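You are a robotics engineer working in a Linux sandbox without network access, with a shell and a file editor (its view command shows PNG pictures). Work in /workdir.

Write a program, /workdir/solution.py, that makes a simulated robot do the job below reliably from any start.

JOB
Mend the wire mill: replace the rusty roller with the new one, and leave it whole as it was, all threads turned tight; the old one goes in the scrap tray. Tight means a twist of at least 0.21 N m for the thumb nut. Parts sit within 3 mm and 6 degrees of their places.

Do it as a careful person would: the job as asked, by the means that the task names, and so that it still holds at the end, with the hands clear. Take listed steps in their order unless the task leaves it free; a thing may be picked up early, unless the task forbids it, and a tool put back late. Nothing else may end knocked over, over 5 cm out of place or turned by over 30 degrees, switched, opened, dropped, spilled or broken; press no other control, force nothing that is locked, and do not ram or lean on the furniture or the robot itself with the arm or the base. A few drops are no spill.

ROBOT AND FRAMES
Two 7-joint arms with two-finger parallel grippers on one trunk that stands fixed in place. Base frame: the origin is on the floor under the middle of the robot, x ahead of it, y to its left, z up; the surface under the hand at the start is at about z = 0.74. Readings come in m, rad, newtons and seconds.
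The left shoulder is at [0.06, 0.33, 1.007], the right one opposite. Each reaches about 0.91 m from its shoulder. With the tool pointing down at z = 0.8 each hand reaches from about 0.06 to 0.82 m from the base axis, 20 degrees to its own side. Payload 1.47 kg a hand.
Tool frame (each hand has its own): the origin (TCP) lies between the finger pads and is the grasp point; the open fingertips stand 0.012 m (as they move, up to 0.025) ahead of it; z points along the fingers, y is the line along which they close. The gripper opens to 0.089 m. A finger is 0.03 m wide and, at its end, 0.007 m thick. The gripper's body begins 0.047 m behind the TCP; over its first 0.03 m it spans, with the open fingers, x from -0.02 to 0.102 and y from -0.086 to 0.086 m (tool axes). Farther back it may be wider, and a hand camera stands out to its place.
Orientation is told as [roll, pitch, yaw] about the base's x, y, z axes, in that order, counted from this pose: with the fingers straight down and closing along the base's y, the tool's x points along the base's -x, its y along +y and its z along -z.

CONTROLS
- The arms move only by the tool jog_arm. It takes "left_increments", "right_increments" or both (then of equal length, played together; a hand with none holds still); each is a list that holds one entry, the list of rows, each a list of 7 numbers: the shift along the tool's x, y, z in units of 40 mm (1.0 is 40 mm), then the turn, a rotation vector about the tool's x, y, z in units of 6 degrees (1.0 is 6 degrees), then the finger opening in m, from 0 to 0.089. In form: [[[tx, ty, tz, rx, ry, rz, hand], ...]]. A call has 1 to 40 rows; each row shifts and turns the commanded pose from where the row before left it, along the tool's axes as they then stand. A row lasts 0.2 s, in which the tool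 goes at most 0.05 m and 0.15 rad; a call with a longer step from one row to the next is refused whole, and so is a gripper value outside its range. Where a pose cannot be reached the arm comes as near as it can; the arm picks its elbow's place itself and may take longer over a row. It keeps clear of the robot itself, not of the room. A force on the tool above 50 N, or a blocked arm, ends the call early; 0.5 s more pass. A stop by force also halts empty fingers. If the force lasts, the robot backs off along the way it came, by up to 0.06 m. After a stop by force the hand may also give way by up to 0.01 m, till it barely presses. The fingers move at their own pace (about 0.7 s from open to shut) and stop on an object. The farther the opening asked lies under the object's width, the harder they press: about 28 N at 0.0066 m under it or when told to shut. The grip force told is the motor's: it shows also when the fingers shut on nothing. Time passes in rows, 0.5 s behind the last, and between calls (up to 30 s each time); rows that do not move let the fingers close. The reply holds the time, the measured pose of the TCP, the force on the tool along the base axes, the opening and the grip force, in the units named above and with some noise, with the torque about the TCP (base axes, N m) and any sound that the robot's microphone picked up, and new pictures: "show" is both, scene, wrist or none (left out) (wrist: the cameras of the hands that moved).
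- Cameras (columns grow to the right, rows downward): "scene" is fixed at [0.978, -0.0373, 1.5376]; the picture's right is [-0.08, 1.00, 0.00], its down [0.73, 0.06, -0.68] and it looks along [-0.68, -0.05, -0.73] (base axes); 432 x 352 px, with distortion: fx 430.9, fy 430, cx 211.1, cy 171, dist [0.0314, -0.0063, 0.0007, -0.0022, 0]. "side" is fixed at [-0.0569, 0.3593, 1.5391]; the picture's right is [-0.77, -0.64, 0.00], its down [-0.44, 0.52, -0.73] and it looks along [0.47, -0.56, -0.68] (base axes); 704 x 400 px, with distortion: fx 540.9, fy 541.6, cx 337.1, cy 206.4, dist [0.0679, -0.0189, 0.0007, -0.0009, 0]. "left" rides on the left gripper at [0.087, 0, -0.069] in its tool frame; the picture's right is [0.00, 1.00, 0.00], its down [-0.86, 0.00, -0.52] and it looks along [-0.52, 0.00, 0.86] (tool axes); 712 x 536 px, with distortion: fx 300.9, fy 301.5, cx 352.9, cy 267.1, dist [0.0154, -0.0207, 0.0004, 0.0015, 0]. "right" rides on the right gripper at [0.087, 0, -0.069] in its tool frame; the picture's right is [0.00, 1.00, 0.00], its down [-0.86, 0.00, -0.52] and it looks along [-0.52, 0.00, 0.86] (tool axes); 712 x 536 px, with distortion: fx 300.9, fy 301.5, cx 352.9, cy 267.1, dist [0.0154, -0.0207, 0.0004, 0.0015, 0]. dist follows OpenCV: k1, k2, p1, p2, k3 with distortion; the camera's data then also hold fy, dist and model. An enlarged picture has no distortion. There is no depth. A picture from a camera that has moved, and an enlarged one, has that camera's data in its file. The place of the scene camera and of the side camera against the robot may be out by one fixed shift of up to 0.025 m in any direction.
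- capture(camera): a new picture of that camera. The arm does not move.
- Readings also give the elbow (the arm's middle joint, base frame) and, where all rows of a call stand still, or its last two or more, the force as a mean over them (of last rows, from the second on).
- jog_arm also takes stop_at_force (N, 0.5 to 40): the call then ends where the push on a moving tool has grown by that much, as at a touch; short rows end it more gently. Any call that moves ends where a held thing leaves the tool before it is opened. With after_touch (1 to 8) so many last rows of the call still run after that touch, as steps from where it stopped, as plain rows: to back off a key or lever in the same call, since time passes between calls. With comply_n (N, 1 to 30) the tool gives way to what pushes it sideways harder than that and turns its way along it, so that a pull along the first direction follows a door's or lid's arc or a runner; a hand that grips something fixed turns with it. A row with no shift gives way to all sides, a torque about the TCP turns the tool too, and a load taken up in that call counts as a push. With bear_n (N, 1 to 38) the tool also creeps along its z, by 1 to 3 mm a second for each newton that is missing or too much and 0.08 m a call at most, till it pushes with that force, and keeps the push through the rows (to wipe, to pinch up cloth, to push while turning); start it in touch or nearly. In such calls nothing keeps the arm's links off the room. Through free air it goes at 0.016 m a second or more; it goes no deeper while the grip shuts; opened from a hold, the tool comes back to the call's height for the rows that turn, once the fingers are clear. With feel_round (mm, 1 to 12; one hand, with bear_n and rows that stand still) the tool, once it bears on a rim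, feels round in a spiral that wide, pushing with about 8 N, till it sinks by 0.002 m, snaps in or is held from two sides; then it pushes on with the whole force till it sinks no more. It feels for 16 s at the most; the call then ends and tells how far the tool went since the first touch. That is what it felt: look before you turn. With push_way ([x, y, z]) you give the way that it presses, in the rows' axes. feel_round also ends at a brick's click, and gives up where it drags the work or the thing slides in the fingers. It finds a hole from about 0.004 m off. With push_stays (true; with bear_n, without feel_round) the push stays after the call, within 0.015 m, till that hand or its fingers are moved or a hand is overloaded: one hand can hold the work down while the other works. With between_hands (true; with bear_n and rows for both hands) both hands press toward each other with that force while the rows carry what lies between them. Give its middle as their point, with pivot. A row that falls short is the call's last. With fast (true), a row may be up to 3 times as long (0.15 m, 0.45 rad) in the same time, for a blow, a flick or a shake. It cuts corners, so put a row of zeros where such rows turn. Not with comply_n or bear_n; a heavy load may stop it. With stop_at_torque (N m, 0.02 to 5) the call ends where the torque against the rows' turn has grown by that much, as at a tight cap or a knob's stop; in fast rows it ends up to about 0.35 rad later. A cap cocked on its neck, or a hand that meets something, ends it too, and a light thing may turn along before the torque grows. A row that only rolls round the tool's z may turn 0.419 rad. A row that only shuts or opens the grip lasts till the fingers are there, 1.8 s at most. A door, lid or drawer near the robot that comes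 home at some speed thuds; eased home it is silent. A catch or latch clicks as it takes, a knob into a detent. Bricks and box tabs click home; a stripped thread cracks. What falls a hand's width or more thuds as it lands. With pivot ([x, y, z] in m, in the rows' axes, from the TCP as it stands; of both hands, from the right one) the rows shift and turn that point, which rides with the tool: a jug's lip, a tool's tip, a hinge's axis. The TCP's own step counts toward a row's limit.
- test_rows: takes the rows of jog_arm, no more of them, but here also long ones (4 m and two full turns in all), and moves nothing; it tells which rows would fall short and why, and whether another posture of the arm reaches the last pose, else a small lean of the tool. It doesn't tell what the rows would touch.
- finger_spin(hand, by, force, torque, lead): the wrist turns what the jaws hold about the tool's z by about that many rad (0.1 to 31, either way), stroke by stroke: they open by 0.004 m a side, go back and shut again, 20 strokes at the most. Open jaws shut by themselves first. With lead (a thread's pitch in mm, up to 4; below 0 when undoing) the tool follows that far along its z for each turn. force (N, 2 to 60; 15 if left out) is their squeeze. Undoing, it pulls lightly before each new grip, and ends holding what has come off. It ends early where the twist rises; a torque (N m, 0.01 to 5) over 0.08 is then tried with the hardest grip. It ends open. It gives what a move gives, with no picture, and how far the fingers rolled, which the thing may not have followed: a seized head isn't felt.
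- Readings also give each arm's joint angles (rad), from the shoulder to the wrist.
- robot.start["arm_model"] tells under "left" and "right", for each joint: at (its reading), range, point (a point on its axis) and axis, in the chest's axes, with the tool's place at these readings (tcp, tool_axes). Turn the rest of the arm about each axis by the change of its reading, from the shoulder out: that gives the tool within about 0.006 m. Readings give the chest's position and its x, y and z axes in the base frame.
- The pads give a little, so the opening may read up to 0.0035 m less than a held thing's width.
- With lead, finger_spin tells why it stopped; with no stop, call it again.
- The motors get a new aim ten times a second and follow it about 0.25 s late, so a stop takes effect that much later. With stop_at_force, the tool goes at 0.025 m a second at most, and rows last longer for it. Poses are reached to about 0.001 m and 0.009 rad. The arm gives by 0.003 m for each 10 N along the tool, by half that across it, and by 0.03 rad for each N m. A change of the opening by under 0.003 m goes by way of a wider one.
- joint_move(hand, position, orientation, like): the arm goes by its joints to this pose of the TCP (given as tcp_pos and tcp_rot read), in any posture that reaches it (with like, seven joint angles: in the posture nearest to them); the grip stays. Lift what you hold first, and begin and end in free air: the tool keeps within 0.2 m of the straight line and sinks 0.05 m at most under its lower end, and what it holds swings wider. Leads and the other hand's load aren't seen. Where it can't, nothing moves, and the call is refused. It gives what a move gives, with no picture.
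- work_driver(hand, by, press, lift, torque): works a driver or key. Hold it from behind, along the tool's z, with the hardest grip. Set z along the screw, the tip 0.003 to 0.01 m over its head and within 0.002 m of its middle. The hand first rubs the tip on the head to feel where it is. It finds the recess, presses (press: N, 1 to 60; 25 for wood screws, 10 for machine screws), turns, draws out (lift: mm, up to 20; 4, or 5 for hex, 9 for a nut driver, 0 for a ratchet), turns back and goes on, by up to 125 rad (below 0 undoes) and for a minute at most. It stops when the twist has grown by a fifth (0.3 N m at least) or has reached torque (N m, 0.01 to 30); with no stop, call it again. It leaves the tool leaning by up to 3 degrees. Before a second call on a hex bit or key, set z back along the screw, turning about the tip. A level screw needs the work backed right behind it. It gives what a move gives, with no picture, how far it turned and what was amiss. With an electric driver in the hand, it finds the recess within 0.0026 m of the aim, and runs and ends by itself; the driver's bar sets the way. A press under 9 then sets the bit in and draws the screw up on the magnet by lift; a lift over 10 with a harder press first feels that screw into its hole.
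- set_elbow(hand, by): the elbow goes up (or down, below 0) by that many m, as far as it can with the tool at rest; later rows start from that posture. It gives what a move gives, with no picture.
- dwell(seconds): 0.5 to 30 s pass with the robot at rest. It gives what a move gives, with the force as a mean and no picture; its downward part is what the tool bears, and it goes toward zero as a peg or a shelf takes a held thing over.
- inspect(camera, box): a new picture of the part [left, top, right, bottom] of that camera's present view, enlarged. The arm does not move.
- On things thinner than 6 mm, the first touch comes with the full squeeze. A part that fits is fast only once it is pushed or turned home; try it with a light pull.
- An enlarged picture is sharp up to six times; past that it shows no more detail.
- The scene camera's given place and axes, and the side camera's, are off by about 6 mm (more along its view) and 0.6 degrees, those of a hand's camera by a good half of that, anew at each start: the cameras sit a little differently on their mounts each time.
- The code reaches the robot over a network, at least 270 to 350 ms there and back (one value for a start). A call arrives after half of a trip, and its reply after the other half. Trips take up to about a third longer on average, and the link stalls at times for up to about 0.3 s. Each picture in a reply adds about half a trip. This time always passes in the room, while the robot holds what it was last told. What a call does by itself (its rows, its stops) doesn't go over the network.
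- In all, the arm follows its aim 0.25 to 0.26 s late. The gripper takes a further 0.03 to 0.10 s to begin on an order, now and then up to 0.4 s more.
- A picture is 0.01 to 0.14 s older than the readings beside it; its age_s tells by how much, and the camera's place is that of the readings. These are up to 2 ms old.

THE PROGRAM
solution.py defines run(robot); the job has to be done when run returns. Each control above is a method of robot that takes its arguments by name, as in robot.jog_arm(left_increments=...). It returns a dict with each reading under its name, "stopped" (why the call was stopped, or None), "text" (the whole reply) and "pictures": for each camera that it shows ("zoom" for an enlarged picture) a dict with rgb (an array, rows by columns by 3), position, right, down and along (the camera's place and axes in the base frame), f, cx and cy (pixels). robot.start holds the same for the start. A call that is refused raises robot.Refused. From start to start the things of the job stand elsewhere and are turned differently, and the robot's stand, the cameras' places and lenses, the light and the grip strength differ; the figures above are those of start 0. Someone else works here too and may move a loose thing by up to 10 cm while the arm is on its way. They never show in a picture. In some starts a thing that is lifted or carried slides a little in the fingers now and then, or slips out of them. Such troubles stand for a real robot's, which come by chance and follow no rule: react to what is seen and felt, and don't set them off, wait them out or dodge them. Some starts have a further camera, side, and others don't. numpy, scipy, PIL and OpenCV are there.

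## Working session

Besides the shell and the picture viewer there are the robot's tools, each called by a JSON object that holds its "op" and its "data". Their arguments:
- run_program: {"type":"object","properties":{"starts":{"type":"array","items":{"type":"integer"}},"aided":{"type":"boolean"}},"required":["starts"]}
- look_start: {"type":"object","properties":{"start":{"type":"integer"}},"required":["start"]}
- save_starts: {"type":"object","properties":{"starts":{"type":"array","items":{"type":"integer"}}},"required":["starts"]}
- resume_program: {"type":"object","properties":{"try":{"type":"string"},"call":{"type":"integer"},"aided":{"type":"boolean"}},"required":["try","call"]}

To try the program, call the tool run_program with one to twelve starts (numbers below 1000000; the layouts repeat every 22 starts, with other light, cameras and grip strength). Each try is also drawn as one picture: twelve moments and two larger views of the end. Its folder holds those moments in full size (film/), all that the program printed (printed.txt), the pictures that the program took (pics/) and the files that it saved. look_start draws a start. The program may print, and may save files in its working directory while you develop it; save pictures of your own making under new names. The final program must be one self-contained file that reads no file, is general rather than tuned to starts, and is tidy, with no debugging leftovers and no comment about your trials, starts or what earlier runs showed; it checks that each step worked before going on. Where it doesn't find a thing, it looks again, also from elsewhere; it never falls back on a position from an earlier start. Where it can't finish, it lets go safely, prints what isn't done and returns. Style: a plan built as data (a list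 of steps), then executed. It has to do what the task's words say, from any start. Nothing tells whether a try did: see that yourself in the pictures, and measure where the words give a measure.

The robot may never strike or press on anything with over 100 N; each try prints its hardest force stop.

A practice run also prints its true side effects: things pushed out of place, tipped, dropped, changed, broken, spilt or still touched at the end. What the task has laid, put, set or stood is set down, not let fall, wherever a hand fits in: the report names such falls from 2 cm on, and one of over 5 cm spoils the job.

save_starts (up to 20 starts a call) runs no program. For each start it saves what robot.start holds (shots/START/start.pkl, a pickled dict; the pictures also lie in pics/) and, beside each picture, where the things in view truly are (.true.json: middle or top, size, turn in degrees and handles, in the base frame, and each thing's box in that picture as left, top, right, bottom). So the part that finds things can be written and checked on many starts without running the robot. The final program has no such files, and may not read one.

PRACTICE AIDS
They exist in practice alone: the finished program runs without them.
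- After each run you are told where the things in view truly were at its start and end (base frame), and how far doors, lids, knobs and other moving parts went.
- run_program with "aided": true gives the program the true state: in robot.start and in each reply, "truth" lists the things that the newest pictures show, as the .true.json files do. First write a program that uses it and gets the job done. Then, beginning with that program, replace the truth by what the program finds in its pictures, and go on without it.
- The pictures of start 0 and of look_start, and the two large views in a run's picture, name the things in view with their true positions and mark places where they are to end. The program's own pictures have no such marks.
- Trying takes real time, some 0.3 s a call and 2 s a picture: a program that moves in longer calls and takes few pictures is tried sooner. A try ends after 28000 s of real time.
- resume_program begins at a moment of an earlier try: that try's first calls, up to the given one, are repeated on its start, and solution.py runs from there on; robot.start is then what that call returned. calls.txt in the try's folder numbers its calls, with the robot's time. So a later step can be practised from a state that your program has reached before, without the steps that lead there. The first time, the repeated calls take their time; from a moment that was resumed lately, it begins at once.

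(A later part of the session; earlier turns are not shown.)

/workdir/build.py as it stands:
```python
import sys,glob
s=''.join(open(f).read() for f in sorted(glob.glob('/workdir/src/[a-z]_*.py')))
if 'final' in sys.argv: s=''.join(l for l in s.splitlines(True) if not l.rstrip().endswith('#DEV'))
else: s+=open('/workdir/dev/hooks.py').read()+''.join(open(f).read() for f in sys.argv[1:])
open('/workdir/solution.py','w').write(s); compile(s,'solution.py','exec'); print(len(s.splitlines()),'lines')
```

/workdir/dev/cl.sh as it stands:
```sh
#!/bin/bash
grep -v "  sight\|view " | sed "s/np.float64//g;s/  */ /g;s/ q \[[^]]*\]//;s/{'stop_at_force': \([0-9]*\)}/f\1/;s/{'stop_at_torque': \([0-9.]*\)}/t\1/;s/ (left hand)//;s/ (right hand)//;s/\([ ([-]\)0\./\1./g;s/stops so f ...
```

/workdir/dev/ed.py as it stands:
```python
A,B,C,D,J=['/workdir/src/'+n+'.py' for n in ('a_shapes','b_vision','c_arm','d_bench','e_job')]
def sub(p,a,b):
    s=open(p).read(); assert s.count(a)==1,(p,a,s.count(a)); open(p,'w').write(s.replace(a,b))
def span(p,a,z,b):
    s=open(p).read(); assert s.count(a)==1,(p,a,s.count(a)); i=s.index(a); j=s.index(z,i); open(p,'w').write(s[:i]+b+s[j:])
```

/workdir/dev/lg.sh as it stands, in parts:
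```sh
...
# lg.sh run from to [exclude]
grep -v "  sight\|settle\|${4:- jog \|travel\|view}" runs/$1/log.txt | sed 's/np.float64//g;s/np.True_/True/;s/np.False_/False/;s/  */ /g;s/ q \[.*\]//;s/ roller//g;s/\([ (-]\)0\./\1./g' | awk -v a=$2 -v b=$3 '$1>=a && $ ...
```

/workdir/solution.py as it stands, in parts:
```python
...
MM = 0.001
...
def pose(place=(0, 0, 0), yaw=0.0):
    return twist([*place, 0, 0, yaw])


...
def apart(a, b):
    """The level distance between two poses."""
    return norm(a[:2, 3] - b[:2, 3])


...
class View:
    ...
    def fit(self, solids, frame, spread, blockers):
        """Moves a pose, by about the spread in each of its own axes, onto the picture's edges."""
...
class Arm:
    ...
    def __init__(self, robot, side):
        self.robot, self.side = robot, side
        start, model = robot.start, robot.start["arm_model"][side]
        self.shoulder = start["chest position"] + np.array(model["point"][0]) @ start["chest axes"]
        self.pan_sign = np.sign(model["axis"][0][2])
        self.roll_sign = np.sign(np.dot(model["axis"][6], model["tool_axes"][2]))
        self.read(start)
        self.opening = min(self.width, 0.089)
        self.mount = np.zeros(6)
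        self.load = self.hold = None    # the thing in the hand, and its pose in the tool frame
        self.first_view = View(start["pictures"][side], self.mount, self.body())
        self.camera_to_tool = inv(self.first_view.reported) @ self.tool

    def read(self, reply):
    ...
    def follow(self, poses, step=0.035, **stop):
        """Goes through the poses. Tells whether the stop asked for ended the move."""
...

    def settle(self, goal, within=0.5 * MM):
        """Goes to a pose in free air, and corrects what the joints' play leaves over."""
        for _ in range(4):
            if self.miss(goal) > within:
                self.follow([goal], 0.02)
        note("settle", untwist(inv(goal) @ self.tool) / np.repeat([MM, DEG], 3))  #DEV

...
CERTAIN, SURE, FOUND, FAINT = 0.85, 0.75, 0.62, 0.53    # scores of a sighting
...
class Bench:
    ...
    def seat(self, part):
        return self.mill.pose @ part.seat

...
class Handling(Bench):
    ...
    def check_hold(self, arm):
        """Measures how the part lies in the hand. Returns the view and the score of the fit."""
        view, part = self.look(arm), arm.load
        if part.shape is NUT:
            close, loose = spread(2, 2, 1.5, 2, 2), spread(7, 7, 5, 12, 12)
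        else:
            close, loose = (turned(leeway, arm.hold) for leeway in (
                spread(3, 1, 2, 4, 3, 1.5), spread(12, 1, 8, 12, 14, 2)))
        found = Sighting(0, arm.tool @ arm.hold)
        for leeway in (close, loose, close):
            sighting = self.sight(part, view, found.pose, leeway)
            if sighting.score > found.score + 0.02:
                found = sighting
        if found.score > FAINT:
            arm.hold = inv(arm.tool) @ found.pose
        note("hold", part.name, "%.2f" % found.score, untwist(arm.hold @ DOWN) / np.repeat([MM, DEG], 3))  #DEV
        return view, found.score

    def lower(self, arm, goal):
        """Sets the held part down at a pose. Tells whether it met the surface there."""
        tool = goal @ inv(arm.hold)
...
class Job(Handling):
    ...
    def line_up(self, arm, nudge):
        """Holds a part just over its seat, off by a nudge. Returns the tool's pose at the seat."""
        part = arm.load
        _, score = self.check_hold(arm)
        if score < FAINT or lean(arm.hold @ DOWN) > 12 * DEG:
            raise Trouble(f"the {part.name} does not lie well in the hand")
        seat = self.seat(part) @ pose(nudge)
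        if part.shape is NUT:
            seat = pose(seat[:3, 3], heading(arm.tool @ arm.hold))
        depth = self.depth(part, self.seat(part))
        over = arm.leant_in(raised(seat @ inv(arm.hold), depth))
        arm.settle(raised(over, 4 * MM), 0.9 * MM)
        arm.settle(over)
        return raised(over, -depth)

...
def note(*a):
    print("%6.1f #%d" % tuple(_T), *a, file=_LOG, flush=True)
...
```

```bash
cd /workdir && (sed -n 567,592p runs/035_start117/log.txt; echo; sed -n 827,858p runs/035_start115/log.txt; echo; sed -n 952,972p runs/035_start116/log.txt; echo; sed -n 934,957p runs/035_start121/log.txt) | W=200 dev/cl.sh
```

```text
 494.5 #251 hold crank-side nut .98 [ .638 .584 16.234 -.035 .09 90.07 ]
 496.2 #252 jog l 1 [.7199, .0849, .921] [ .3 -.2 -90.3] F [-.7, .6, .0] Tz .02 w .0311 28.6 
 497.2 #253 jog l 1 [.7187, .0858, .9196] [ .3 -.2 -90.3] F [-.8, -.1, -1.0] Tz .02 w .0311 28.1 
 497.2 #253 settle [ .17 -.62 .13 -.003 .016 -.029]
 498.3 #254 jog l 1 [.7205, .0854, .9153] [ .3 -.2 -90.3] F [-.3, -.5, -1.0] Tz .02 w .0311 27.9 
 499.5 #255 jog l 1 [.719, .0856, .9161] [ .4 -.2 -90.3] F [-.4, -.5, .2] Tz .01 w .0311 27.8 
 499.5 #255 settle [-.03 -.315 -.367 -.061 .016 -.029]
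 501.3 #256 jog l 7 f3 [.7195, .0856, .9118] [ .3 -.2 -90.3] F [-.4, .0, .1] Tz -.02 w .0298 25.6 stopped in row 5: changed by as much as was asked; the commanded pose now lies on the row's line, as f
 501.3 #256 on stud [-.053 .23 -8.064 .054 -.041 -.03 ]
 507.6 #257 jog l 26 f25 [.721, .087, .9129] [-.2 -.2 75.9] F [-.3, .0, -.9] Tz .02 w .0298 25.3 
 509.1 #258 jog l 3 f5 [.7215, .0866, .9178] [-.7 -.3 76. ] F [.4, -.8, -.6] Tz -.02 w .0298 25.5 
 509.1 #258 travel left lack .0000 rows 30 top .932 [ 89. 104. 84. 148.] [ .7 -.354 .932 5.061]
 516.1 #259 jog l 30 [.7156, .0877, .9324] [ .1 -.2 -90.5] F [1.0, -.3, -.7] Tz .0 w .0298 25.5 
 516.1 #260 truth thumb nut (.434, .195, .748) 47.0 0
 516.1 #260 truth thumb nut (.716, .085, .914) 159.0 4
 516.1 #260 hold crank-side nut 1.00 [-2.029 .596 14.684 -2.984 -3.673 89.994]
 517.9 #261 jog l 1 [.7196, .0873, .9183] [ 1.4 3.8 -90.1] F [.2, .0, -.4] Tz -.03 w .0298 25.5 
 517.9 #261 settle [-.022 .73 .012 .252 .004 -.406]
 519.3 #262 jog l 1 [.7199, .0864, .9106] [ 2.1 3.6 -90.7] F [-.7, .1, -3.0] Tz .01 w .0298 25.7 
 519.3 #262 TROUBLE screw on the crank-side nut the left arm was stopped: stopped in row 1: passed its limit at 50 N (the readings are from after the stop); the commanded pose is now the measured one
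 519.3 #262 ===== screw on the crank-side nut
 519.3 #262 spot crank-side nut (.1300 -.1100 .0110 y179 p-0 r-0) (.6785 -.0265 .7658 y-136 p4 r0)

 675.1 #335 hold other nut 1.00 [ .061 -1.03 16.268 -.648 -.072 179.755]
 676.8 #336 jog l 1 [.5742, .1616, .9196] [ . .6 -88.2] F [-.1, .3, .2] Tz -.01 w .0312 27.4 
 677.9 #337 jog l 1 [.5745, .1606, .9196] [ . .6 -88.2] F [.1, .0, .0] Tz .0 w .0312 27.9 
 677.9 #337 settle [ .09 -.701 .168 .045 .16 .016]
 678.9 #338 jog l 1 [.5754, .1605, .9164] [ . .1 -88.2] F [-.3, -.7, -.4] Tz .05 w .0312 28.0 
 680.0 #339 jog l 1 [.5754, .1607, .9159] [ . .7 -88.2] F [-.4, .4, -1.1] Tz .01 w .0312 28.1 
 680.0 #339 settle [ .164 .202 -.131 .045 .275 -.041]
 681.9 #340 jog l 7 f3 [.5756, .1609, .9125] [ . .6 -88.2] F [.7, .1, .5] Tz .0 w .0312 28.2 stopped in row 5: changed by as much as was asked; the commanded pose now lies on the row's line, as far al
 681.9 #340 on stud [ .42 .415 -8.729 .045 .217 -.041]
 688.0 #341 jog l 26 f25 [.5736, .1622, .9116] [ .1 .4 78.3] F [-2.9, 3.1, -.9] Tz -.01 w .0294 25.2 
 689.4 #342 jog l 3 f5 [.5736, .1595, .9181] [-.3 .7 78.2] F [-.2, 1.4, -.2] Tz .02 w .0294 24.7 
 689.4 #342 travel left lack .0000 rows 28 top .932 [ 78. 81. 81. 109.] [ .541 -.318 .932 5.061]
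 695.9 #343 jog l 28 [.5746, .1601, .9313] [ . .1 -88.8] F [.4, -.1, -.3] Tz -.02 w .0294 24.9 
 695.9 #344 truth thumb nut (.575, .16, .913) 160.0 6
 695.9 #344 truth thumb nut (.685, .05, .885) -44.0 0
 695.9 #344 hold other nut .82 [ -1.054 -1.122 15.168 10.288 -3.125 179.515]
 697.7 #345 jog l 1 [.5724, .1647, .9178] [ 1.8 -6.5 -88.6] F [-.2, .0, -.7] Tz .04 w .0294 24.3 
 698.7 #346 jog l 1 [.576, .1627, .9204] [ 1.8 -6.5 -88.6] F [.0, -.1, -1.4] Tz .04 w .0294 25.1 
 699.8 #347 jog l 1 [.5746, .1637, .9177] [ 2.3 -6.5 -88.7] F [1.2, -.4, -2.0] Tz -.03 w .0294 25.0 
 699.8 #347 settle [ .315 -.115 .744 -.256 .072 .223]
 700.8 #348 jog l 1 [.5746, .1636, .9149] [ 2.3 -7. -88.2] F [-.6, -.2, -.4] Tz .0 w .0294 25.5 
 701.9 #349 jog l 1 [.5745, .1634, .9146] [ 1.8 -6.5 -88.6] F [.3, -.1, -.5] Tz -.02 w .0294 24.7 
 701.9 #349 settle [-.083 -.193 -.12 .253 .075 .165]
 703.7 #350 jog l 7 f3 [.575, .1633, .9116] [ 1.8 -6.5 -88.6] F [-.2, -.1, .3] Tz -.02 w .0294 24.8 stopped in row 5: changed by as much as was asked; the commanded pose now lies on the row's line, as
 703.7 #350 on stud [-1.223 .617 -9.025 .253 .075 .165]
 705.3 #351 jog l 26 f25 [.5737, .1642, .9107] [ .9 -6.2 -101.2] F [1.4, .5, -.3] Tz .05 w .0294 24.8 
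 706.6 #352 jog l 3 f5 [.5737, .1642, .9107] [ 1. -6.2 -101.1] F [.2, -.4, .3] Tz -.04 w .0294 24.6 
 708.6 #353 jog l 4 [.5736, .164, .9105] [ -4.8 -4.3 -41.5] F [1.0, .6, -.1] Tz .02 w .0408 .0 

 791.3 #430 hold other nut 1.02 [ -.94 -1.112 15.965 .205 -.371 -149.59 ]
 793.0 #431 jog l 1 [.6097, .1979, .9202] [ -.2 .3 -83.9] F [-1.4, -.3, -.9] Tz .01 w .0316 27.4 
 794.1 #432 jog l 1 [.6097, .1969, .9184] [ -.2 .3 -83.9] F [.4, -.4, -.8] Tz -.05 w .0316 28.1 
 795.1 #433 jog l 1 [.6109, .1966, .9197] [ -.5 . -83.9] F [.4, -.1, -.5] Tz .0 w .0316 27.8 
 795.1 #433 settle [-.489 .138 -.239 .291 -.219 -.049]
 796.2 #434 jog l 1 [.6108, .1972, .9152] [ . . -84.] F [.0, .2, .6] Tz .02 w .0316 27.7 
 796.2 #434 settle [ .116 .104 .264 -.225 -.218 .064]
 798.0 #435 jog l 6 f3 [.6111, .1972, .9127] [ -.3 .3 -83.9] F [-.5, .6, 1.1] Tz .02 w .0316 28.2 stopped in row 5: changed by as much as was asked; the commanded pose now lies on the row's line, as f
 798.0 #435 on stud [ .121 .365 -9.238 .062 .068 -.051]
 804.1 #436 jog l 26 f25 [.6085, .1957, .9124] [-.3 .5 82.1] F [.1, .9, -1.0] Tz -.01 w .0296 25.0 
 805.6 #437 jog l 3 f5 [.6081, .1953, .9177] [-.3 .6 82.3] F [.4, .1, -.3] Tz .05 w .0296 24.5 
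 805.6 #437 travel left lack .0000 rows 29 top .932 [ 81. 83. 83. 117.] [ .566 -.239 .932 5.061]
 812.3 #438 jog l 29 [.6103, .1967, .9313] [ .1 .2 -83.5] F [.9, .3, -.6] Tz .0 w .0296 25.0 
 812.3 #439 truth thumb nut (.611, .194, .913) 119.0 3
 812.3 #439 truth thumb nut (.721, .086, .885) 120.0 0
 812.3 #439 hold other nut 1.05 [ -2.983 -1.064 15.565 -1.61 .108 -149.572]
 814.0 #440 jog l 1 [.6085, .1987, .9191] [ -.4 -1. -83.7] F [1.0, -.8, -.4] Tz .03 w .0296 25.1 

 651.1 #351 hold crank-side nut .85 [ -.751 -.825 15.359 3.296 1.446 -150.087]
 652.8 #352 jog l 1 [.7211, .0851, .9194] [ 1.7 1.9 -90.1] F [-1.1, -.2, -.5] Tz .01 w .0305 27.8 
 653.8 #353 jog l 1 [.7211, .085, .9183] [ 1.5 2.3 -90.1] F [.1, -.5, -1.0] Tz -.01 w .0305 27.6 
 654.9 #354 jog l 1 [.7224, .086, .9191] [ 1.7 1.8 -90.1] F [.6, .5, -.4] Tz .0 w .0305 27.7 
 654.9 #354 settle [ .172 .488 -.186 -.06 -.297 -.042]
 655.9 #355 jog l 1 [.7226, .0866, .9153] [ 1.5 2.3 -90.1] F [-1.0, .2, -1.4] Tz -.01 w .0305 27.9 
 656.9 #356 jog l 1 [.7214, .0856, .915] [ 1.6 1.8 -90.6] F [.5, .2, -.5] Tz .03 w .0305 28.0 
 657.9 #357 jog l 1 [.7213, .0855, .9146] [ 1.9 2.5 -90.1] F [.0, -.6, -1.2] Tz -.02 w .0305 28.1 
 658.9 #358 jog l 1 [.7218, .0857, .9141] [ 1.6 1.8 -90.1] F [-.2, -.3, -1.0] Tz .0 w .0305 28.1 
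 658.9 #358 settle [-.165 -.14 .785 .053 -.298 .016]
 660.5 #359 jog l 6 f3 [.7225, .0863, .9126] [ 1.5 1.8 -90.1] F [.5, .5, .2] Tz -.02 w .0305 28.4 stopped in row 4: changed by as much as was asked; the commanded pose now lies on the row's line, as f
 660.5 #359 on stud [ .816 .862 -9.662 .167 -.298 .016]
 666.5 #360 jog l 26 f25 [.7203, .0859, .9108] [-.3 1.9 76.6] F [2.8, -1.3, -3.0] Tz .01 w .0295 25.7 
 668.7 #361 jog l 3 f5 [.7202, .086, .9163] [-.5 1.8 76.6] F [.8, -.4, -.9] Tz -.01 w .0295 25.9 
 668.7 #361 travel left lack .0000 rows 28 top .932 [ 78. 85. 80. 147.] [ .7 -.354 .932 5.061]
 675.9 #362 jog l 28 [.7175, .0874, .9333] [ .2 .1 -90.5] F [-.9, -.4, .1] Tz .0 w .0295 25.8 
 675.9 #363 truth thumb nut (.594, .312, .748) 59.0 0
 675.9 #363 truth thumb nut (.717, .087, .915) 157.0 2
 675.9 #363 hold crank-side nut .87 [ -1.003 -.601 15.057 3.75 1.269 -150.1 ]
 678.2 #364 jog l 1 [.7208, .0846, .9188] [ 1.6 2.3 -90.3] F [.7, 1.0, -.6] Tz -.01 w .0295 25.6 
```

```bash
cd /workdir && ls runs/035_start115; grep -rIl "hardest" runs/035_start115 runs/035_start117 2>/dev/null | head; grep -h "limit at" runs/035_start11[57]/log.txt | cut -c1-600 | tail -4; grep -n "^def apart" -A4 src/a_shapes.py; grep -n "^class Thing" -A22 src/*.py | cut -c1-150
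```

```text
calls.txt
film
film.png
log.txt
pics
printed.txt
rough_map.png
solution.py
views.pkl
runs/035_start115/log.txt
runs/035_start117/log.txt
 705.3 #351     jog l 26 {'stop_at_force': 25} [0.5737, 0.1642, 0.9107] [   0.9   -6.2 -101.2] F [1.4, 0.5, -0.3] Tz 0.05 w 0.0294 24.8 q [ 0.34  0.27 -0.07  1.88  0.15  0.98  1.56] stops so far: 1, the hardest at 50 N | stopped in row 4 (left hand): the force on the tool passed its limit at 50 N (the readings are from after the stop); the commanded pose is now the measured one
 519.3 #262     jog l 1  [0.7199, 0.0864, 0.9106] [  2.1   3.6 -90.7] F [-0.7, 0.1, -3.0] Tz 0.01 w 0.0298 25.7 q [ 0.46  1.01 -0.23  0.69  0.13  1.44  1.88] stops so far: 1, the hardest at 50 N | stopped in row 1 (left hand): the force on the tool passed its limit at 50 N (the readings are from after the stop); the commanded pose is now the measured one
 519.3 #262 TROUBLE screw on the crank-side nut the left arm was stopped: stopped in row 1 (left hand): the force on the tool passed its limit at 50 N (the readings are from after the stop); the commanded pose is now the measured one
93:def apart(a, b):
94-    """The level distance between two poses."""
95-    return norm(a[:2, 3] - b[:2, 3])
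96-
97-
src/a_shapes.py:429:class Thing:
src/a_shapes.py-430-    """Something on the table: its shape, where it is, and for a part its seat in the mill."""
src/a_shapes.py-431-
src/a_shapes.py-432-    def __init__(self, name, shape, seat=None):
src/a_shapes.py-433-        self.name, self.shape = name, shape
src/a_shapes.py-434-        self.seat = None if seat is None else pose(np.array(seat) * MM)
src/a_shapes.py-435-        self.pose = None
src/a_shapes.py-436-        self.former = np.eye(4)         # its last pose, while its pose is not known
src/a_shapes.py-437-        self.mounted = False
src/a_shapes.py-438-        self.fell_at = None             # where it left the fingers, till it is laid down again
src/a_shapes.py-439-        self.height = 0.0               # of a nut on its stud, over its seat
src/a_shapes.py-440-
src/a_shapes.py-441-    def lose(self, last_place):
src/a_shapes.py-442-        self.pose, self.mounted = None, False
src/a_shapes.py-443-        self.former, self.fell_at = last_place, last_place[:2, 3]
src/a_shapes.py-444-
src/a_shapes.py-445-
src/a_shapes.py-446-class Terrain:
src/a_shapes.py-447-    """How high the things stand, as a map of the space in front of the robot."""
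src/a_shapes.py-448-
src/a_shapes.py-449-    CELL, CORNER, CELLS = 2 * MM, np.array([0.0, -0.9]), (600, 900)
src/a_shapes.py-450-
src/a_shapes.py-451-    def __init__(self, things):
```

```bash
cd /workdir && python3 - <<'E'
exec(open('/workdir/dev/ed.py').read())
sub(J,'''        """Measures how the part lies in the hand. Returns the view and the score of the fit."""
''','''        """Measures how the part lies in the hand. Returns the view and the score of the fit.

        The hold on a part fresh from its seat is known, so it tells how far off the camera sees.
        """
''')
sub(J,'''        if found.score > FAINT:
            arm.hold = inv(arm.tool) @ found.pose
''','''        if found.score > FAINT:
            seen = inv(arm.tool) @ found.pose
            if np.array_equal(part.pose, self.seat(part)) and apart(seen, arm.hold) < 4 * MM:
                arm.sight_errors.setdefault(part.name, (seen - arm.hold)[:3, 3] * (1, 1, 0))
            arm.hold = pose(-np.median([np.zeros(3), *arm.sight_errors.values()], axis=0)) @ seen
            note("bias", (seen - arm.hold)[:3, 3] / MM)  #DEV
''')
sub(C,'''        self.load = self.hold = None    # the thing in the hand, and its pose in the tool frame
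''','''        self.load = self.hold = None    # the thing in the hand, and its pose in the tool frame
        self.sight_errors = {}          # how far off the camera saw parts between the fingers
''')
sub(C,'''    def settle(self, goal, within=0.5 * MM):''','''    def settle(self, goal, within=0.5 * MM, step=0.02):''')
sub(C,'''                self.follow([goal], 0.02)
''','''                self.follow([goal], step)
''')
sub(J,'''        arm.settle(over)
''','''        arm.settle(over, step=1.5 * MM)
''')
E
python3 build.py && python3 -c "import ast;ast.parse(open('solution.py').read())"
```

```text
2253 lines
```

{"op": "run_program", "data": {"starts": [115,116,121,117,45,43], "aided": true}}

```text
start 115: the program ran to its end; ended at 851 s after 425 calls; force stops 0; side effects: none; picture: runs/036_start115/film.png
truly, at the start (base frame, m): new roller middle [0.307, 0.202, 0.755], turned 69.0 degrees; grooved roller middle [0.633, 0.103, 0.846], turned -45.0 degrees; mill bridge middle [0.629, 0.106, 0.869], turned -45.0 degrees; thumb nut middle [0.573, 0.162, 0.885], turned -45.0 degrees; thumb nut middle [0.685, 0.05, 0.885], turned -45.0 degrees; rusty roller middle [0.633, 0.103, 0.815], turned -45.0 degrees; scrap top [0.693, -0.148, 0.744], turned -45.0 degrees
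truly, at the end (base frame, m): new roller middle [0.633, 0.103, 0.815], turned -45.0 degrees; grooved roller middle [0.633, 0.102, 0.845], turned -45.0 degrees; mill bridge middle [0.63, 0.106, 0.868], turned -45.0 degrees; thumb nut middle [0.573, 0.162, 0.885], turned 77.0 degrees; thumb nut middle [0.685, 0.05, 0.885], turned 69.0 degrees; rusty roller middle [0.698, -0.153, 0.759], turned -44.0 degrees; scrap top [0.693, -0.148, 0.744], turned -45.0 degrees
An attempt to put in the new roller failed: the fingers missed the new roller.
The other nut bears 0.34 N m.
The crank-side nut bears 0.34 N m.
The mill is mended.
sim time 851.2 calls 425 cpu 24

start 116: the program ran to its end; ended at 517 s after 145 calls; force stops 0; side effects: none; picture: runs/036_start116/film.png
truly, at the start (base frame, m): new roller middle [0.54, 0.078, 0.755], turned -89.0 degrees; grooved roller middle [0.668, 0.138, 0.846], turned -45.0 degrees; mill bridge middle [0.665, 0.141, 0.869], turned -45.0 degrees; thumb nut middle [0.609, 0.197, 0.885], turned -45.0 degrees; thumb nut middle [0.721, 0.086, 0.885], turned -45.0 degrees; rusty roller middle [0.668, 0.138, 0.815], turned -45.0 degrees; scrap top [0.728, -0.113, 0.744], turned -45.0 degrees
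truly, at the end (base frame, m): new roller middle [0.54, 0.078, 0.755], turned -89.0 degrees; grooved roller middle [0.668, 0.138, 0.846], turned -45.0 degrees; mill bridge middle [0.665, 0.141, 0.869], turned -45.0 degrees; thumb nut middle [0.654, 0.239, 0.756], turned 118.0 degrees; thumb nut middle [0.553, 0.289, 0.748], turned 106.0 degrees; rusty roller middle [0.668, 0.138, 0.815], turned -45.0 degrees; scrap top [0.728, -0.113, 0.744], turned -45.0 degrees
An attempt to unscrew the other nut failed: the other nut slipped out of the left hand.
An attempt to unscrew the other nut failed: no hand could get at the other nut.
An attempt to unscrew the other nut failed: no hand could get at the other nut.
An attempt to unscrew the other nut failed: no hand could get at the other nut.
An attempt to unscrew the other nut failed: no hand could get at the other nut.
An attempt to unscrew the other nut failed: no hand could get at the other nut.
An attempt to unscrew the other nut failed: no hand could get at the other nut.
An attempt to unscrew the other nut failed: no hand could get at the other nut.
Not done: unscrew the other nut; lift off the bridge; take out the grooved roller; lay the rusty roller in the scrap tray; put in the new roller; put back the grooved roller; put back the bridge; screw on the crank-side nut; screw on the other nut; tighten the other nut; tighten the crank-side nut.
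sim time 516.4 calls 145 cpu 162

start 121: the program ran to its end; ended at 795 s after 387 calls; force stops 0; side effects: none; picture: runs/036_start121/film.png
truly, at the start (base frame, m): new roller middle [0.494, 0.245, 0.755], turned -139.0 degrees; grooved roller middle [0.668, 0.138, 0.846], turned -45.0 degrees; mill bridge middle [0.665, 0.142, 0.869], turned -45.0 degrees; thumb nut middle [0.609, 0.197, 0.885], turned -45.0 degrees; thumb nut middle [0.721, 0.086, 0.885], turned -45.0 degrees; rusty roller middle [0.668, 0.138, 0.815], turned -45.0 degrees; scrap top [0.728, -0.113, 0.744], turned -45.0 degrees
truly, at the end (base frame, m): new roller middle [0.669, 0.138, 0.815], turned -45.0 degrees; grooved roller middle [0.669, 0.138, 0.845], turned -45.0 degrees; mill bridge middle [0.665, 0.141, 0.868], turned -45.0 degrees; thumb nut middle [0.609, 0.197, 0.885], turned 38.0 degrees; thumb nut middle [0.721, 0.086, 0.885], turned 141.0 degrees; rusty roller middle [0.732, -0.116, 0.759], turned -45.0 degrees; scrap top [0.728, -0.113, 0.744], turned -45.0 degrees
The other nut bears 0.34 N m.
The crank-side nut bears 0.33 N m.
The mill is mended.
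sim time 794.4 calls 387 cpu 25

start 117: the program ran to its end; ended at 804 s after 411 calls; force stops 0; side effects: none; picture: runs/036_start117/film.png
truly, at the start (base frame, m): new roller middle [0.453, 0.266, 0.755], turned -20.0 degrees; grooved roller middle [0.668, 0.138, 0.846], turned -45.0 degrees; mill bridge middle [0.665, 0.142, 0.869], turned -45.0 degrees; thumb nut middle [0.609, 0.197, 0.885], turned -45.0 degrees; thumb nut middle [0.721, 0.086, 0.885], turned -45.0 degrees; rusty roller middle [0.668, 0.138, 0.815], turned -45.0 degrees; scrap top [0.561, 0.103, 0.744], turned 133.0 degrees; scrap tray middle [0.561, 0.103, 0.752], turned 133.0 degrees
truly, at the end (base frame, m): new roller middle [0.668, 0.139, 0.815], turned -45.0 degrees; grooved roller middle [0.667, 0.139, 0.845], turned -45.0 degrees; mill bridge middle [0.664, 0.142, 0.868], turned -45.0 degrees; thumb nut middle [0.609, 0.197, 0.885], turned 146.0 degrees; thumb nut middle [0.721, 0.086, 0.885], turned 66.0 degrees; rusty roller middle [0.565, 0.097, 0.759], turned -47.0 degrees; scrap top [0.561, 0.103, 0.744], turned 133.0 degrees
The other nut bears 0.35 N m.
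The crank-side nut bears 0.37 N m.
The mill is mended.
sim time 804.2 calls 411 cpu 23

start 45: the program ran to its end; ended at 885 s after 450 calls; force stops 0; side effects: none; picture: runs/036_start45/film.png
truly, at the start (base frame, m): new roller middle [0.525, 0.259, 0.755], turned -5.0 degrees; grooved roller middle [0.633, 0.103, 0.846], turned -45.0 degrees; mill bridge middle [0.629, 0.106, 0.869], turned -45.0 degrees; thumb nut middle [0.573, 0.162, 0.885], turned -45.0 degrees; thumb nut middle [0.685, 0.05, 0.885], turned -45.0 degrees; rusty roller middle [0.633, 0.103, 0.815], turned -45.0 degrees; scrap top [0.693, -0.148, 0.744], turned -45.0 degrees
truly, at the end (base frame, m): new roller middle [0.633, 0.103, 0.815], turned -45.0 degrees; grooved roller middle [0.633, 0.102, 0.845], turned -45.0 degrees; mill bridge middle [0.63, 0.106, 0.868], turned -45.0 degrees; thumb nut middle [0.573, 0.162, 0.885], turned 43.0 degrees; thumb nut middle [0.685, 0.05, 0.885], turned 2.0 degrees; rusty roller middle [0.699, -0.152, 0.759], turned -44.0 degrees; scrap top [0.693, -0.148, 0.744], turned -45.0 degrees
An attempt to put in the new roller failed: the fingers missed the new roller.
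The other nut bears 0.35 N m.
The crank-side nut bears 0.35 N m.
The mill is mended.
sim time 885.0 calls 450 cpu 26

start 43: the program ran to its end; ended at 868 s after 462 calls; force stops 0; side effects: none; picture: runs/036_start43/film.png
truly, at the start (base frame, m): new roller middle [0.411, 0.094, 0.755], turned 106.0 degrees; grooved roller middle [0.632, 0.103, 0.846], turned -45.0 degrees; mill bridge middle [0.629, 0.106, 0.869], turned -45.0 degrees; thumb nut middle [0.573, 0.162, 0.885], turned -45.0 degrees; thumb nut middle [0.685, 0.05, 0.885], turned -45.0 degrees; rusty roller middle [0.632, 0.103, 0.815], turned -45.0 degrees; scrap top [0.693, -0.148, 0.744], turned -45.0 degrees
truly, at the end (base frame, m): new roller middle [0.633, 0.103, 0.815], turned -45.0 degrees; grooved roller middle [0.633, 0.102, 0.845], turned -45.0 degrees; mill bridge middle [0.63, 0.106, 0.868], turned -45.0 degrees; thumb nut middle [0.573, 0.162, 0.885], turned 74.0 degrees; thumb nut middle [0.685, 0.05, 0.885], turned 78.0 degrees; rusty roller middle [0.698, -0.153, 0.759], turned -45.0 degrees; scrap top [0.693, -0.148, 0.744], turned -45.0 degrees
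An attempt to put in the new roller failed: the fingers met something on their way to the new roller.
The other nut bears 0.36 N m.
The crank-side nut bears 0.35 N m.
The mill is mended.
sim time 867.9 calls 462 cpu 24
```

View /workdir/runs/036_start116/film.png

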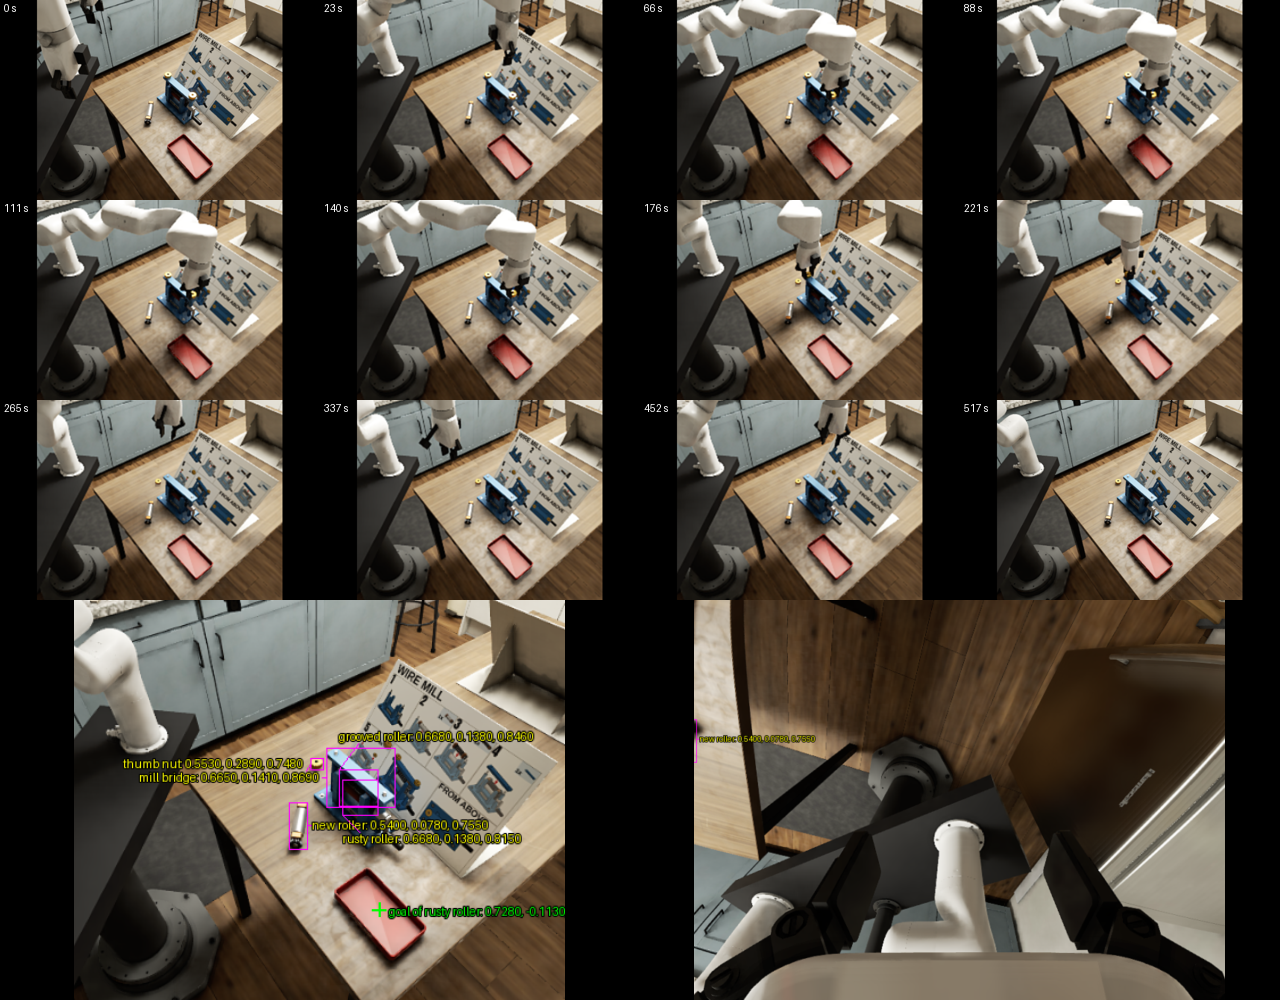

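```bash
cd /workdir && grep -n "TROUBLE" runs/036_start116/log.txt | head -3; awk '/slipped/{f=1} f' runs/036_start116/log.txt | grep -v "jog\|travel" | W=200 dev/cl.sh | head -40; for s in 115 121 117 45 43; do echo "--- $s"; grep "put in \[\|on stud\|===== put\|===== screw" runs/036_start$s/log.txt | sed 's/  */ /g' | cut -d' ' -f4-9 | tr '\n' '|' ; grep bias runs/036_start$s/log.txt | tail -1; done
```

```text
221: 253.1 #107 TROUBLE unscrew the other nut the other nut slipped out of the left hand
918: 264.7 #112 TROUBLE unscrew the other nut no hand could get at the other nut
1376: 264.7 #113 TROUBLE unscrew the other nut no hand could get at the other nut
 253.1 #107 TROUBLE unscrew the other nut the other nut slipped out of the left hand
 253.1 #107 ===== unscrew the other nut
 256.4 #109 search other nut .00 -
 264.7 #111 truth thumb nut (.654, .239, .756) 118.0 142
 264.7 #111 leaflet .77 .65 (.8373 .1988 .7400 y-48 p-0 r0) .78 .67 (.8357 .2041 .7400 y-48 p-0 r0)
 264.7 #111 fallen other nut still .88 free 1.08 (.6585 .2409 .7458 y-37 p-0 r180) (.6543 .2372 .7510 y-61 p-12 r145)
 264.7 #111 fallen other nut still .85 free .86 (.6586 .2412 .7458 y-0 p0 r180) (.6586 .2412 .7456 y0 p0 r180)
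 264.7 #111 fallen other nut still .86 free .87 (.6587 .2411 .7458 y20 p0 r180) (.6586 .2412 .7456 y20 p0 r180)
 264.7 #111 search other nut 1.08 (.6543 .2372 .7510 y-61 p-12 r145)
 264.7 #111 way other nut None
 264.7 #111 search other nut .00 -
 264.7 #112 leaflet .77 .66 (.8373 .1988 .7400 y-48 p-0 r0) .77 .68 (.8357 .2041 .7400 y-48 p-0 r0)
 264.7 #112 fallen other nut still .75 free .91 (.6580 .2412 .7458 y40 p0 r-180) (.6541 .2370 .7523 y-31 p8 r145)
 264.7 #112 fallen other nut still .74 free .00 (.6613 .2432 .7458 y20 p-0 r180) (.6444 .2306 .8109 y-135 p5 r-179)
 264.7 #112 fallen other nut still .73 free .73 (.6583 .2410 .7458 y20 p-0 r180) (.6583 .2411 .7457 y20 p-0 r180)
 264.7 #112 search other nut .91 (.6541 .2370 .7523 y-31 p8 r145)
 264.7 #112 TROUBLE unscrew the other nut no hand could get at the other nut
 264.7 #112 ===== unscrew the other nut
 264.7 #112 way other nut None
 264.7 #112 search other nut .00 -
 264.7 #113 leaflet .77 .66 (.8373 .1988 .7400 y-48 p-0 r0) .77 .68 (.8357 .2041 .7400 y-48 p-0 r0)
 264.7 #113 fallen other nut still .77 free .76 (.6609 .2432 .7458 y60 p-0 r180) (.6541 .2370 .7523 y-31 p8 r145)
 264.7 #113 fallen other nut still .73 free .00 (.6611 .2436 .7458 y20 p-0 r180) (.6444 .2306 .8095 y-135 p5 r-180)
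 264.7 #113 fallen other nut still .75 free .74 (.6612 .2431 .7458 y40 p-0 r180) (.6587 .2413 .7433 y40 p-1 r180)
 264.7 #113 search other nut .77 (.6609 .2432 .7458 y60 p-0 r180)
 264.7 #113 TROUBLE unscrew the other nut no hand could get at the other nut
 264.7 #113 ===== unscrew the other nut
 264.7 #113 way other nut None
 264.7 #113 search other nut .00 -
 264.7 #114 leaflet .77 .69 (.8373 .1988 .7400 y-48 p-0 r0) .77 .69 (.8357 .2041 .7400 y-48 p-0 r0)
 264.7 #114 fallen other nut still .65 free .77 (.6614 .2431 .7458 y-16 p-0 r180) (.6540 .2370 .7523 y-31 p8 r145)
 264.7 #114 fallen other nut still .61 free .00 (.6613 .2433 .7458 y-69 p-0 r180) (.6445 .2314 .8108 y135 p1 r170)
 264.7 #114 fallen other nut still .61 free .57 (.6615 .2434 .7458 y-25 p-0 r-180) (.6288 .2180 .8709 y-91 p-1 r58)
 264.7 #114 search other nut .77 (.6540 .2370 .7523 y-31 p8 r145)
 264.7 #114 TROUBLE unscrew the other nut no hand could get at the other nut
 264.7 #114 ===== unscrew the other nut
 264.7 #114 way other nut None
 264.7 #114 search other nut .00 -
 264.7 #115 leaflet .77 .66 (.8373 .1988 .7400 y-48 p-0 r0) .78 .68 (.8357 .2041 .7400 y-48 p-0 r0)
 264.7 #115 fallen other nut still .60 free .69 (.6490 .2461 .7552 y-136 p-0 r90) (.6514 .2355 .7636 y-31 p8 r144)
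--- 115
===== put in the new roller|===== put in the new roller|put in [-0.158 -0.044 -0.386 0.035|===== put back the grooved roller|put in [-0.154 0.052 0.31 0.372|===== put back the bridge|put in [ 0.107 0.223 -0.93|===== screw on the crank-side nut|on stud [-0.116 -0.032 -9.39 -0.006|===== screw on the other nut|on stud [ 0.576 -0.57 -9.552|on stud [ 0.796 -0.253 -7.884| 694.2 #343 bias [-1.011 -0.857  0.   ]
--- 121
===== put in the new roller|put in [-0.622 0.067 -0.122 -0.229|===== put back the grooved roller|put in [-0.043 0.068 -0.417 0.014|===== put back the bridge|put in [ 0.311 0.152 -0.577|===== screw on the crank-side nut|on stud [ 0.579 -0.377 -8.202|===== screw on the other nut|on stud [ 0.208 -0.896 -7.049| 645.6 #309 bias [-1.371 -0.228  0.   ]
--- 117
===== put in the new roller|put in [ 0.004 -0.219 0.213|===== put back the grooved roller|put in [ 0.065 0.549 0.413|===== put back the bridge|put in [ 0.639 0.359 0.41|===== screw on the crank-side nut|on stud [ 0.238 0.704 -7.961|===== screw on the other nut|on stud [-0.291 0.383 -7.105 0.144| 633.6 #318 bias [0.218 0.337 0.   ]
--- 45
===== put in the new roller|===== put in the new roller|put in [-0.546 0.472 -0.391 -0.417|===== put back the grooved roller|put in [ -0.67 0.335 -13.336|put in [-0.304 0.279 0.746 0.06|===== put back the bridge|put in [-0.018 0.197 -0.115 -0.223|===== screw on the crank-side nut|on stud [ 0.045 -1.157 -8.703|===== screw on the other nut|on stud [-0.07 -0.358 -8.578 -0.289|on stud [-1.092 -0.994 -7.96 0.235| 718.8 #364 bias [-1.054 -0.876  0.   ]
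--- 43
===== put in the new roller|===== put in the new roller|put in [ 0.013 -0.441 -44.076|put in [-1.054 -0.318 0.455 -0.117|===== put back the grooved roller|put in [-0.343 0.191 0.841 -0.241|===== put back the bridge|put in [-0.057 0.428 -0.107 -0.017|===== screw on the crank-side nut|on stud [-0.482 0.23 -8.936 -0.076|===== screw on the other nut|on stud [ 1.022 -0.56 -7.763| 713.3 #376 bias [-1.153 -0.391  0.   ]
```

```bash
cd /workdir && ls runs/036_start116/pics | grep png | tr '\n' ' '; sed -n 205,222p runs/036_start116/log.txt | W=200 dev/cl.sh; grep -n "^MILL" -B3 -A32 src/a_shapes.py; grep -n "^LEAFLET" -B6 -A8 src/a_shapes.py
```

```text
000_left.png 000_right.png 000_scene.png 000_side.png 006_left.png 008_left.png 011_left.png 013_left.png 077_left.png 084_left.png 138_left.png 139_left.png 140_left.png 142_left.png 143_left.png 146_left.png 149_left.png 152_left.png 155_left.png 157_left.png 160_left.png 162_left.png 165_left.png 167_left.png 170_left.png 172_left.png 175_left.png 177_left.png 180_left.png  232.6 #98 jog l 14 [.6091, .1964, .9092] [-.1 -.2 21.6] F [.5, .0, .3] Tz -.01 w .0404 .0 
 232.6 #98 settle [ .342 .497 .552 .115 -.172 . ]
 233.8 #99 jog l 1 [.6092, .1974, .9097] [ . -.2 21.9] F [-.3, 2.5, .8] Tz -.01 w .0302 27.2 
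 237.3 #100 jog l 13 [.6091, .197, .9106] [ . . -51.9] F [-.4, 1.9, .0] Tz -.02 w .0299 26.2 
 237.3 #100 stroke other nut turned -4.80 height 6.71 False
 238.9 #101 jog l 3 f5 [.609, .1969, .9106] [ . . -51.8] F [-.5, 2.6, -.1] Tz .0 w .0299 26.5 stopped in row 3: changed by as much as was asked; the commanded pose now lies on the row's line, as far a
 242.7 #102 jog l 14 [.6091, .1957, .9116] [-.2 -.1 21.3] F [.0, .5, -.3] Tz .01 w .0409 .0 
 243.8 #103 jog l 1 [.6092, .1958, .9104] [-.2 -.1 21.6] F [-.2, -.3, -.1] Tz -.02 w .0409 .1 
 243.8 #103 settle [ .47 -.1 .306 .172 -.115 -.286]
 245.2 #104 jog l 1 [.6087, .1971, .9105] [ .4 -.1 21.7] F [-2.1, 3.1, 1.0] Tz .02 w .0315 27.3 
 248.7 #105 jog l 13 [.6091, .1973, .911] [ . . -52.1] F [-.8, -.3, .1] Tz .01 w .0315 27.5 
 248.7 #105 stroke other nut turned -4.79 height 7.66 False
 250.1 #106 jog l 3 f5 [.6104, .196, .9165] [ . -.1 -52.4] F [-.1, -.8, -.8] Tz .03 w .0315 27.6 
 250.1 #106 spot other nut (-.2300 .0850 .0110 y-15 p0 r0) (.5627 .3642 .7668 y-67 p0 r0)
 250.1 #106 travel left lack .0000 rows 10 top .927 [22. 36. 30. 39.] [.504 .068 .807 5.038]
 253.1 #107 jog l 13 [.5926, .2834, .8624] [ -.4 .3 -59.5] F [-.7, .7, -1.1] Tz .0 w .0201 .2 heard: thud | stopped in row 8: the held thing left the tool; the commanded pose is now the measured one
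 253.1 #107 TROUBLE unscrew the other nut the other nut slipped out of the left hand
 253.1 #107 ===== unscrew the other nut
303-STUD_X, STUD_TOP, THREAD_PITCH = 79, 146, 1.25 * MM
304-
305-# The mill's origin is on the table between its studs, and its x points to the crank.
306:MILL = Shape(
307-    [box(99.3, 50, (0, 14), 2), box(37, 20.5, (0, 46), 2), shaft((104, 151), 28, 8.6)]
308-    + mirrored(lambda s: [
309-        Solid((s * 36.7, s * 53), (-28, 28), (0, 60)),
310-        Solid((s * 36.7, s * 53), (-28, -12.2), (0, 114), bevel=1.5),
311-        Solid((s * 36.7, s * 53), (12.2, 28), (0, 114), bevel=1.5),
312-        post(s * STUD_X, 0, (0, 124), 8.9), post(s * STUD_X, 0, (124, STUD_TOP - 0.5), 3.4),
313-        post(s * 82, -36, (0, 15), 7), post(s * 82, 36, (0, 15), 7)]),
314-    [("blue", 1, grid((-93, -65, -30, 0, 30, 65, 93), (-43, 43), 14)),
315-     ("blue", 1, grid((-54, -36, -18, 0, 18, 36, 54), (-10, 10), 136)),
316-     ("blue", -1, np.r_[grid((-90, -45, 0, 45, 90), (-64, 64), 0),
317-                        grid((-113, 113), (-40, 40), 0)]),
318-     ("blue", -1, grid((-87, -71, 71, 87), (-7, 7), 153)),
319-     ("dark", 0.6, grid((118, 130, 142), (-3, 3), 34)),
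320-     ("dark", -0.6, grid((-118, -130, -142), (-3, 3), 34))])
321-
322-TRAY = Shape(
323-    [box(84, 46, (0, 4))] + mirrored(lambda s: [
324-        Solid((-80, 80), (s * 44.5, s * 47.5), (0, 24), bevel=0.5),
325-        Solid((s * 82, s * 85), (-42, 42), (0, 24), bevel=0.5)]),
326-    [("red", 1, grid(np.linspace(-75, 75, 6), (-38, 0, 38), 20)),
327-     ("red", -1, np.r_[grid((-60, 0, 60), (-60, 60), 20), grid((-97, 97), (-25, 25), 20)])],
328-    order=2)
329-
330-# The leaflet's face leans back; as an obstacle it counts as a flight of steps.
331-LEAFLET_LEAN = 27 * DEG
332-
333-
334-def on_leaflet(across, up):
335-    x, slant = grid(across, up).T
336-    return np.c_[x, slant * np.sin(LEAFLET_LEAN) - 94.5, slant * np.cos(LEAFLET_LEAN)]
337-
338-
325-        Solid((s * 82, s * 85), (-42, 42), (0, 24), bevel=0.5)]),
326-    [("red", 1, grid(np.linspace(-75, 75, 6), (-38, 0, 38), 20)),
327-     ("red", -1, np.r_[grid((-60, 0, 60), (-60, 60), 20), grid((-97, 97), (-25, 25), 20)])],
328-    order=2)
329-
330-# The leaflet's face leans back; as an obstacle it counts as a flight of steps.
331:LEAFLET_LEAN = 27 * DEG
332-
333-
334-def on_leaflet(across, up):
335-    x, slant = grid(across, up).T
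336-    return np.c_[x, slant * np.sin(LEAFLET_LEAN) - 94.5, slant * np.cos(LEAFLET_LEAN)]
337-
338-
339:LEAFLET_STEPS = (0, 5, 11, 18, 27, 38, 50, 65, 80, 100, 120, 145, 170, 195, 220, 245, 275)
340:LEAFLET = Shape(
341-    [Solid((-220, 220), (low * np.tan(LEAFLET_LEAN) - 95, 100), (low, high))
342-     for low, high in zip(LEAFLET_STEPS, LEAFLET_STEPS[1:])],
343-    [("blue", 1, np.r_[on_leaflet((-172, -150), (180, 195)), on_leaflet((-55, -25), (45, 80)),
344-                       on_leaflet((68, 110, 155), (48, 87))]),
345-     ("grey", 1, np.r_[on_leaflet(np.linspace(-198, 198, 7), (12, 135, 288)),
346-                       on_leaflet((-200, 45, 200), (40, 70, 100))]),
347-     ("blue", -1, np.r_[on_leaflet((-200, -108, 45, 185), (50, 90)),
348-                        on_leaflet((-160, -30, 110), (15, 135))]),
349-     ("grey", -0.5, grid(np.linspace(-190, 190, 7), -108, 0))])
350:LEAFLET_FOOT = Shape(
351-    LEAFLET.solids[:1],
352-    [("grey", 1, on_leaflet(np.linspace(-195, 195, 27), (2, 5, 9))),
353-     ("grey", -1, grid(np.linspace(-195, 195, 27), (-96.5, -99.5, -103.5), 0))])
354-
355-BRIDGE = PartShape(
356-    [box(94.7, 16, (-6, 6), 0.5)] + mirrored(lambda s: [
357-        Solid((s * 38, s * 52), (-9, 9), (-10, -6)), post(s * STUD_X, 0, (5, 6), 5, hollow=True)]),
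358-    [("blue", 1, grid((-89, -60, -30, 0, 30, 60, 89), (-11, -4, 4, 11), 6)),
```

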